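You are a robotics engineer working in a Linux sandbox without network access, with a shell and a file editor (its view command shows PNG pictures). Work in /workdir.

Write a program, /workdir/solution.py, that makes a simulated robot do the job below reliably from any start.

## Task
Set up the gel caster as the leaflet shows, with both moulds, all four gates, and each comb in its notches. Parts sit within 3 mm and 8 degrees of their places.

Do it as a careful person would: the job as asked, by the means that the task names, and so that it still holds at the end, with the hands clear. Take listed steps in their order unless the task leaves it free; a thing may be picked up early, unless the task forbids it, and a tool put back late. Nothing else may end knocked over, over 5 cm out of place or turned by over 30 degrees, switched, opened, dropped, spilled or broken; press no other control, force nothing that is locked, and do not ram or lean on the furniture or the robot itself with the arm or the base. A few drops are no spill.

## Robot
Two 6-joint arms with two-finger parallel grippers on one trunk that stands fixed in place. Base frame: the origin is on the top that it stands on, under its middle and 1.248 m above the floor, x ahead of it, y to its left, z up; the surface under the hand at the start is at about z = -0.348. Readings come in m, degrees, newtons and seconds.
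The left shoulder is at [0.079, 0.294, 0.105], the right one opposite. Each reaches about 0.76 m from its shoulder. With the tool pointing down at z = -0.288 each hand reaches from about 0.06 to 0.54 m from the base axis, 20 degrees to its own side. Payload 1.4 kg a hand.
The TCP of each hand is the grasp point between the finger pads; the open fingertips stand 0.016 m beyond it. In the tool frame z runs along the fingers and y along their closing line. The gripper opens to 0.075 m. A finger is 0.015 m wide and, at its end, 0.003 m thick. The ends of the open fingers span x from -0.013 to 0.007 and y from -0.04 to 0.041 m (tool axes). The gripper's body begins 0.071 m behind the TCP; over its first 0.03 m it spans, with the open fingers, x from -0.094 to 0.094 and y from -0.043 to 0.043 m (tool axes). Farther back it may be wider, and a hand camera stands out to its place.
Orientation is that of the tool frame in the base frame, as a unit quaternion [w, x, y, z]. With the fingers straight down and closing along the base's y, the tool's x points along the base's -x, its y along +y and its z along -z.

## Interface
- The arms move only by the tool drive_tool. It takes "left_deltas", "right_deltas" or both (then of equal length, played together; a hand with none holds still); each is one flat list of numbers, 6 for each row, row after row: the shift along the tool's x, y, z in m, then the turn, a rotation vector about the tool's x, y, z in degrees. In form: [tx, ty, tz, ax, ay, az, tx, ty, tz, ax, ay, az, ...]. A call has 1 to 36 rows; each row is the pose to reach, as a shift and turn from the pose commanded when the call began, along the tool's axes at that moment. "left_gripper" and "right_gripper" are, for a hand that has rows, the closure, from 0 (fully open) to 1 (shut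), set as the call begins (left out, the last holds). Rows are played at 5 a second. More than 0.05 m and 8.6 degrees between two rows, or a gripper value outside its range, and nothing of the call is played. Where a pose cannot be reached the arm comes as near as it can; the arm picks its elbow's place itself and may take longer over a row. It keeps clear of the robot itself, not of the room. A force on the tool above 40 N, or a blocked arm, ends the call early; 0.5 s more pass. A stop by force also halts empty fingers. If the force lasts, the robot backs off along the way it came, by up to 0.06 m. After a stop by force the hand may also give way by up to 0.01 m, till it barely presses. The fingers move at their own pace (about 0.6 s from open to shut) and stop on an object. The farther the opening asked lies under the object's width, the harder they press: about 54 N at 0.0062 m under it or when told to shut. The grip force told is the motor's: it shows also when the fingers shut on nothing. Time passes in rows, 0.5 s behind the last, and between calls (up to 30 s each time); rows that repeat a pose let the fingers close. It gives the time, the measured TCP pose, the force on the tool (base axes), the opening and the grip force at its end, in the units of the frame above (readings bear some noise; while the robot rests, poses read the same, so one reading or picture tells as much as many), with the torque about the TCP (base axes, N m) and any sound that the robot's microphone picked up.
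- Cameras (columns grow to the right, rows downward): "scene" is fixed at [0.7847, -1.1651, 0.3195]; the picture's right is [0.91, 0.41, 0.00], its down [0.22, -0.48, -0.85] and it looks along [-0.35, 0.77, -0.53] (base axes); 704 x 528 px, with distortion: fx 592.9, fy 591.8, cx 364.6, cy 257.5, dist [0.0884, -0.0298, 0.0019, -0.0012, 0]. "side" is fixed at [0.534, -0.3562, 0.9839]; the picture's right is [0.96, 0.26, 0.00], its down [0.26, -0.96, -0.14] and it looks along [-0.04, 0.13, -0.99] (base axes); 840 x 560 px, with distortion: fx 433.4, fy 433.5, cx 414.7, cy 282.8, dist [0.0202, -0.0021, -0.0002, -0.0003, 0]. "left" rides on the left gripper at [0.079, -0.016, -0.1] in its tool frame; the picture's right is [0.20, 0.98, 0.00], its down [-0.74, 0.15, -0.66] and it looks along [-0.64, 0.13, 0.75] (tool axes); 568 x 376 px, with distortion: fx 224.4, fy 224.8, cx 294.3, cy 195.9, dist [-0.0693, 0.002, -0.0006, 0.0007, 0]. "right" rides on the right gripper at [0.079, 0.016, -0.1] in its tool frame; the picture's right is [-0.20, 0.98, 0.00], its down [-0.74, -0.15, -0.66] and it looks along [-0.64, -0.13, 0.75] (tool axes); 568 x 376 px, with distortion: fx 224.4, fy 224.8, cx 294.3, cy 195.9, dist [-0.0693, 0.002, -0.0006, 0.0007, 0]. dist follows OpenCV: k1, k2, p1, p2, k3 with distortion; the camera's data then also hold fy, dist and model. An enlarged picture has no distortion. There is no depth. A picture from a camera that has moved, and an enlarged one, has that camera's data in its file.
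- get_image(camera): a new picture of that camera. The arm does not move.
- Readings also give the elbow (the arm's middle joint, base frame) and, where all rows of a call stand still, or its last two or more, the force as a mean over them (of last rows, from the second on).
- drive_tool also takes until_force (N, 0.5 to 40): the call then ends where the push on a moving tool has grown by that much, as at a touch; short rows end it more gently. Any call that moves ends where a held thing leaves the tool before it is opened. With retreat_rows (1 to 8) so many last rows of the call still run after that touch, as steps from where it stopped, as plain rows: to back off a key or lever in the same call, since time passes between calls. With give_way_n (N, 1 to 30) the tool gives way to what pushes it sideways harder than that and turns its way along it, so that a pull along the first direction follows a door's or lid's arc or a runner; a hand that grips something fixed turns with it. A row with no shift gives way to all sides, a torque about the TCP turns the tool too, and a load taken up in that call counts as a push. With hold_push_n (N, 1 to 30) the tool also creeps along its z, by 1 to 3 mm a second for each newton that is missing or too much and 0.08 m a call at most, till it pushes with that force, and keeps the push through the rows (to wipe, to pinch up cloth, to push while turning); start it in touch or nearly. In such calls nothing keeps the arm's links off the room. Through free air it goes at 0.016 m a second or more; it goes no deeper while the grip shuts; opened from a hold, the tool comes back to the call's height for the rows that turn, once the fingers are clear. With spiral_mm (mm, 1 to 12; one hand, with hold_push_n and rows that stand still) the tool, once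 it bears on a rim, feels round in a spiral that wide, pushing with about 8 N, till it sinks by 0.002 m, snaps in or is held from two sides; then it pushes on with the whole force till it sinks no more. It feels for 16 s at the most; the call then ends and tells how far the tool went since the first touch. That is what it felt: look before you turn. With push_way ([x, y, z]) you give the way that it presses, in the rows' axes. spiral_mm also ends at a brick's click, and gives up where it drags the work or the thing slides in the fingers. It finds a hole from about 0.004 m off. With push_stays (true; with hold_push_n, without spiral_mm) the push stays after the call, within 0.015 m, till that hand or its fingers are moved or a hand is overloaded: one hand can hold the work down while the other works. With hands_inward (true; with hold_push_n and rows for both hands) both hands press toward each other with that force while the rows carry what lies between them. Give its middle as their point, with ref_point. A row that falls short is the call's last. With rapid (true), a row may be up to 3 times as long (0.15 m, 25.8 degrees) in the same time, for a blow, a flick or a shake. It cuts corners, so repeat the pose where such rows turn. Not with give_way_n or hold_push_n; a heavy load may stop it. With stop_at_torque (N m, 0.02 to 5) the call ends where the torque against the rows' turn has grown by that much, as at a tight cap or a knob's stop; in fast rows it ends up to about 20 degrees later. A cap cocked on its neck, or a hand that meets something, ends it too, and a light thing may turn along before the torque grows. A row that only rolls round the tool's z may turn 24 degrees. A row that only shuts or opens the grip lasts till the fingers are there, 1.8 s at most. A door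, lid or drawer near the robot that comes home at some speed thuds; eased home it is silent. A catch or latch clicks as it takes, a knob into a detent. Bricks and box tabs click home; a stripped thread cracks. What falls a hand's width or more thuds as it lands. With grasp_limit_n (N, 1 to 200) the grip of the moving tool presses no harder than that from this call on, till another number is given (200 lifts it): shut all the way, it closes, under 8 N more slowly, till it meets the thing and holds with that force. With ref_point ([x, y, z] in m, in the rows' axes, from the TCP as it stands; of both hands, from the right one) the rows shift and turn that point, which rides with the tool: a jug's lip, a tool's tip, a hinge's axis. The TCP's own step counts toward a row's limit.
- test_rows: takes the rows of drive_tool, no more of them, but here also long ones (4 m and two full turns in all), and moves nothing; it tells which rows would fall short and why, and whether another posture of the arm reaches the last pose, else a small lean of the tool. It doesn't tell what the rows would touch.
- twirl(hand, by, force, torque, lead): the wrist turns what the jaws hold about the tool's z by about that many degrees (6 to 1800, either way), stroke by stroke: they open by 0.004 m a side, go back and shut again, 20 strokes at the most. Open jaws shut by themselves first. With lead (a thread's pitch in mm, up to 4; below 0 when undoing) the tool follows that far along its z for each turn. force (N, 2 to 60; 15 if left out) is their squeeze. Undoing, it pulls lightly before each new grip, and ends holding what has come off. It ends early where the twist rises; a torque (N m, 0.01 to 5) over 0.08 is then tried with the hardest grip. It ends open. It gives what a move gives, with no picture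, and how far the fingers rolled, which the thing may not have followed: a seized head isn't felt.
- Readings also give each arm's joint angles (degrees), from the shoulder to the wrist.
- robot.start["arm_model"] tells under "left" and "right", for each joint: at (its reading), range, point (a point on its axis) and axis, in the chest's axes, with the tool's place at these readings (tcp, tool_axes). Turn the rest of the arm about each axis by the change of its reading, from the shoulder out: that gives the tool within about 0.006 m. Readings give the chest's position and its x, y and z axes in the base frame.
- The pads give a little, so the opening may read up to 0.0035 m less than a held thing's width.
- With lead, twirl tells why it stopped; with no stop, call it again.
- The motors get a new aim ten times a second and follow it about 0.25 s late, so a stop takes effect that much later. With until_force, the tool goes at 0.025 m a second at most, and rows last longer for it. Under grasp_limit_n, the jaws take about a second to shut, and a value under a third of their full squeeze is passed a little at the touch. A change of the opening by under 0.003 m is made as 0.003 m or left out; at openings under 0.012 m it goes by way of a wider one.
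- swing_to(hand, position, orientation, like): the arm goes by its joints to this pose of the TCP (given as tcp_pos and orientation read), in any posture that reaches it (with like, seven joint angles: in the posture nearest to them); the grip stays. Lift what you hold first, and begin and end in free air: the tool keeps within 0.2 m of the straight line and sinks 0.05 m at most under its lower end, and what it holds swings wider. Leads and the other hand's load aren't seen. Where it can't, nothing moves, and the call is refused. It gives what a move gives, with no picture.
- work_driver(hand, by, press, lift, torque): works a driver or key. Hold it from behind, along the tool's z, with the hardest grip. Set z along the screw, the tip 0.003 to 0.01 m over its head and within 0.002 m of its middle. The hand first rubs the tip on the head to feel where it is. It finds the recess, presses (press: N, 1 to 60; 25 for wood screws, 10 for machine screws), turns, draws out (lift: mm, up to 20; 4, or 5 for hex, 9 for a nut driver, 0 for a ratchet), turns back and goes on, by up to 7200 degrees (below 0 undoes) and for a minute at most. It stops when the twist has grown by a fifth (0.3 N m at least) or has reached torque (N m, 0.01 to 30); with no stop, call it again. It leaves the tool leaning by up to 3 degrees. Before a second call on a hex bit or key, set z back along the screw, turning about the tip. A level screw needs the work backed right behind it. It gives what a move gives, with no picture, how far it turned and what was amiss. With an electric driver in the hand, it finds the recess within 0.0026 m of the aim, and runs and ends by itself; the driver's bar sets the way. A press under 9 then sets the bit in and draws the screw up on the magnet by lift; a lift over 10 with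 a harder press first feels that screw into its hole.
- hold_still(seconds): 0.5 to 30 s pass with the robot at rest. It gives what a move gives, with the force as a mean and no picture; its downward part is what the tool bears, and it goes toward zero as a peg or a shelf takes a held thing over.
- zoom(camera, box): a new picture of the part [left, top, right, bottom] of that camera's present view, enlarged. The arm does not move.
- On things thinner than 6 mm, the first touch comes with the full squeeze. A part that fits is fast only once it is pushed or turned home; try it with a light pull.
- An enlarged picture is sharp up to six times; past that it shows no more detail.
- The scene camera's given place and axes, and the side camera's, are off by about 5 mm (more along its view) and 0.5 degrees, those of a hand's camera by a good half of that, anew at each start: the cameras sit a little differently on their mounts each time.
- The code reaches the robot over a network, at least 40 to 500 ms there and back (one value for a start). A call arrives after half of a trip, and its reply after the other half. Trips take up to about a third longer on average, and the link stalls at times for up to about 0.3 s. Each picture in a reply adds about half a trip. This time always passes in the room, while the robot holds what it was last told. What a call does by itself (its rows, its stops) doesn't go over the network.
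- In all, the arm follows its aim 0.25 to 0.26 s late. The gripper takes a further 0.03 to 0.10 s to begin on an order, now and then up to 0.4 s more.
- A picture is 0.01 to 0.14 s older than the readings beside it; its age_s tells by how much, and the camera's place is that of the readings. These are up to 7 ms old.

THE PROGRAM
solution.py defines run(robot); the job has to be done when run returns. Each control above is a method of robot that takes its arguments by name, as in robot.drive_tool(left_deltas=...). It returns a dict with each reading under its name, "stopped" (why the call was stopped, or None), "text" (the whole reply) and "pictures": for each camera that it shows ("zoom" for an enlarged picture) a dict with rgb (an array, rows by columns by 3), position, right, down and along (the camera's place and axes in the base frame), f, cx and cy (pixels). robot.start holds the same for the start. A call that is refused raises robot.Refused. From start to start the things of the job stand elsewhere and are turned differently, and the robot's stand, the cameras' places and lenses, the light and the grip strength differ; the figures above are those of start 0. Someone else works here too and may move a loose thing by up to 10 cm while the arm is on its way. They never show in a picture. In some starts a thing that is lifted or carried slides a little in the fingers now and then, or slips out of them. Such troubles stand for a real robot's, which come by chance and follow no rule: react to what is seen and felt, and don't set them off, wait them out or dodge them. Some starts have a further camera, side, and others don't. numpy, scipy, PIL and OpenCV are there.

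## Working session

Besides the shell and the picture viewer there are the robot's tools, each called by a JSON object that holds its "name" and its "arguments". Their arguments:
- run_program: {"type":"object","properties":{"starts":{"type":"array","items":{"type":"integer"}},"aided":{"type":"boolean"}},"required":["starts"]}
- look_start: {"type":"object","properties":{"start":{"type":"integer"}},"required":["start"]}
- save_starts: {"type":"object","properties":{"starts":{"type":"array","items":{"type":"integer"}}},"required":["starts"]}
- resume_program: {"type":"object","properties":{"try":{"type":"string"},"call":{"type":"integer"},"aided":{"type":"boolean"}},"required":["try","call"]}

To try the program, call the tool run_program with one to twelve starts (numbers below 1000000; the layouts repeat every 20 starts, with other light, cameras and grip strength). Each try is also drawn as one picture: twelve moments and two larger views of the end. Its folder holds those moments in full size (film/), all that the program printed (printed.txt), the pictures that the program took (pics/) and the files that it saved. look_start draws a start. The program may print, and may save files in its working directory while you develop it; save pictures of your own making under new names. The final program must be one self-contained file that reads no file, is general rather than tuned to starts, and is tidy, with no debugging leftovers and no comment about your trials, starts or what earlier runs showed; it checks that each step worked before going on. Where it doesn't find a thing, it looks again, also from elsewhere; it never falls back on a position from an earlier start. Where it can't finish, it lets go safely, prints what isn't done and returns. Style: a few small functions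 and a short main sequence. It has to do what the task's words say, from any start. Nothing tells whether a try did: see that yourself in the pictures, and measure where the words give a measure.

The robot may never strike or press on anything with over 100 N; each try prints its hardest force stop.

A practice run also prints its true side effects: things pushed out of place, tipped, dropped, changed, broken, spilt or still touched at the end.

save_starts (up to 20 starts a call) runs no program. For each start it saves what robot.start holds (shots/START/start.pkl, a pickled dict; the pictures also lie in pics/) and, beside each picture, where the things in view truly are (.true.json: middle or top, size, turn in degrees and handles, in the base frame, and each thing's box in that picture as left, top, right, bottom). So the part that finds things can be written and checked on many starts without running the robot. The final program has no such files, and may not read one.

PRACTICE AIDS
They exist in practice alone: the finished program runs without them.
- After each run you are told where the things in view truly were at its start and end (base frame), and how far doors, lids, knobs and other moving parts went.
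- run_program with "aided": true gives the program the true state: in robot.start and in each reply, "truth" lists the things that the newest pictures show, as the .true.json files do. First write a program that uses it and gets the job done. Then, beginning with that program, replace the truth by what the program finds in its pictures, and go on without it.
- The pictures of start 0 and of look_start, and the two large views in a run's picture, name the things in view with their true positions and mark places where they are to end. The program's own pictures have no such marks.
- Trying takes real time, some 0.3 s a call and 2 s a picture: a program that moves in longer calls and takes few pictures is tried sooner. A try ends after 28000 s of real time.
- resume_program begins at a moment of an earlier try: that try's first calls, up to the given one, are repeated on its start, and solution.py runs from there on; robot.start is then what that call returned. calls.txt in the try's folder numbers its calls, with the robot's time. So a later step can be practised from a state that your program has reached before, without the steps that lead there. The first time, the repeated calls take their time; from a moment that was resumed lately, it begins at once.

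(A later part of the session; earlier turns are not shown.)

View /tmp/f9030.png

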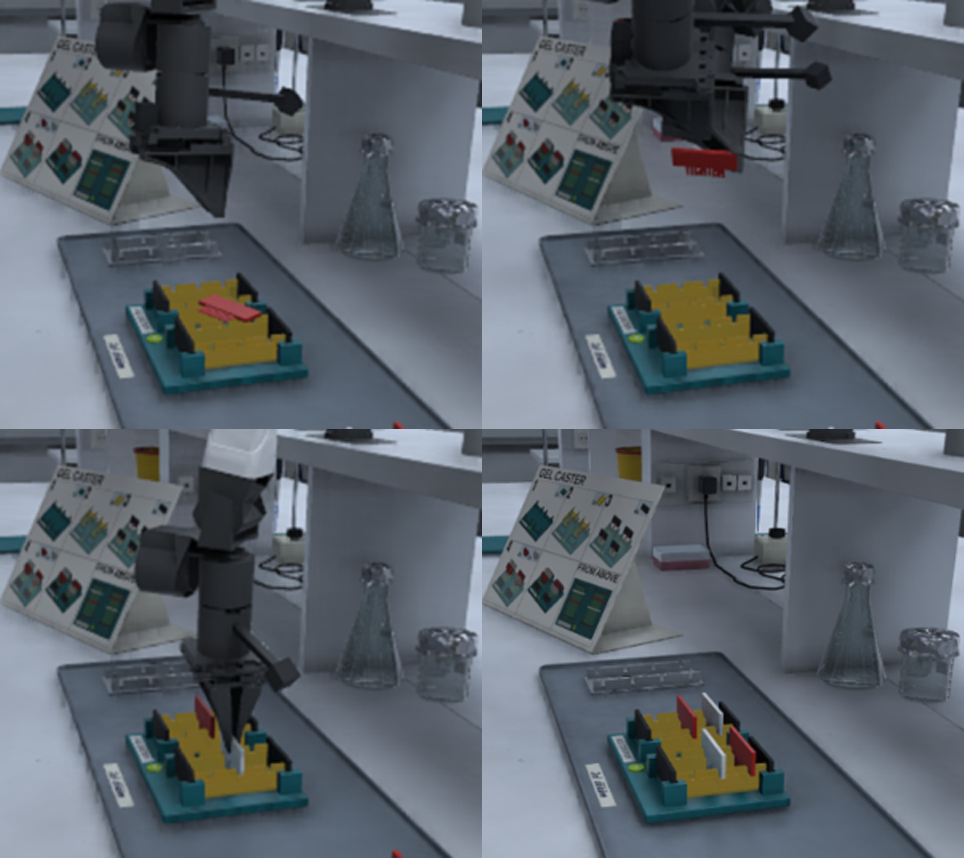

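View /workdir/runs/044_start9009/film.png

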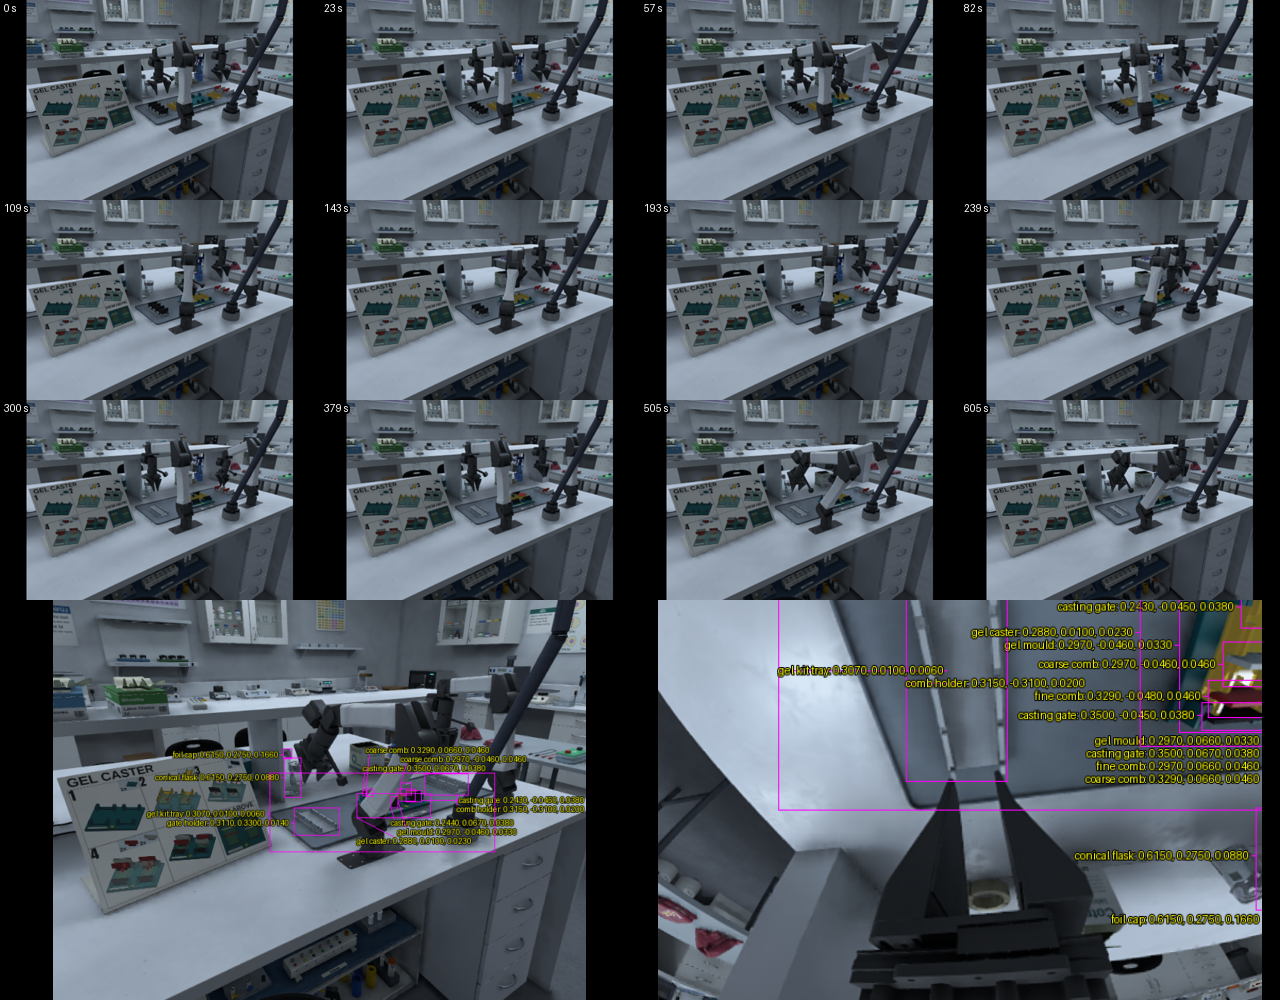

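```bash
cd /workdir && python3 - <<'EOF'
import cv2, numpy as np, glob, os
def prev(d,n):
    return max(int(os.path.basename(f)[:3]) for f in glob.glob(f'runs/{d}/pics/*_zoom.png') if int(os.path.basename(f)[:3])<n)
items=[('044_start8000',333),('044_start9009',310),('045_start9030',292),
       ('044_start9009',prev('044_start9009',78)),('044_start9011',prev('044_start9011',87)),('045_start9023',prev('045_start9023',45)),
       ('044_start9009',80),('044_start9011',89),('045_start9023',47)]
T=[]
for d,n in items:
    im=cv2.resize(cv2.imread(f'runs/{d}/pics/{n:03d}_zoom.png'),(480,340))
    cv2.putText(im,f'{d[9:]} call {n}',(6,22),0,0.7,(0,255,255),2); T.append(im)
cv2.imwrite('/tmp/searches.png',np.vstack([np.hstack(T[i:i+3]) for i in (0,3,6)]))
EOF
python3 -m py_compile solution.py && echo compiles; grep -n -E "open\(['\"]|truth|pickle|imwrite|np\.(load|save)" solution.py || echo "no file access, no truth"
```

```text
compiles
no file access, no truth
```

View /tmp/searches.png

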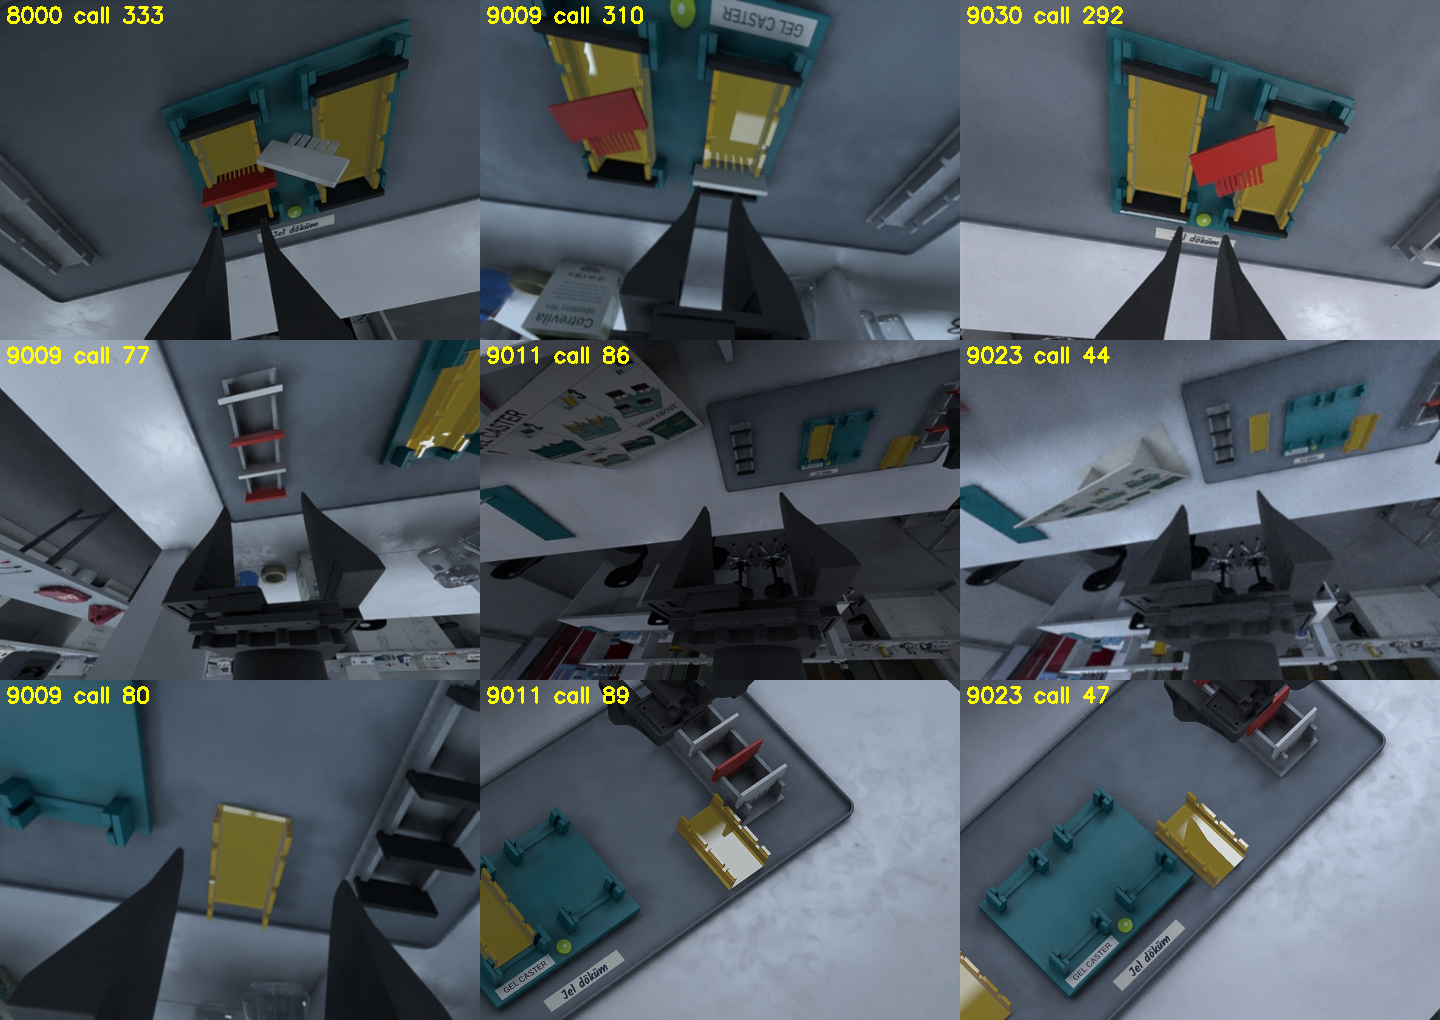

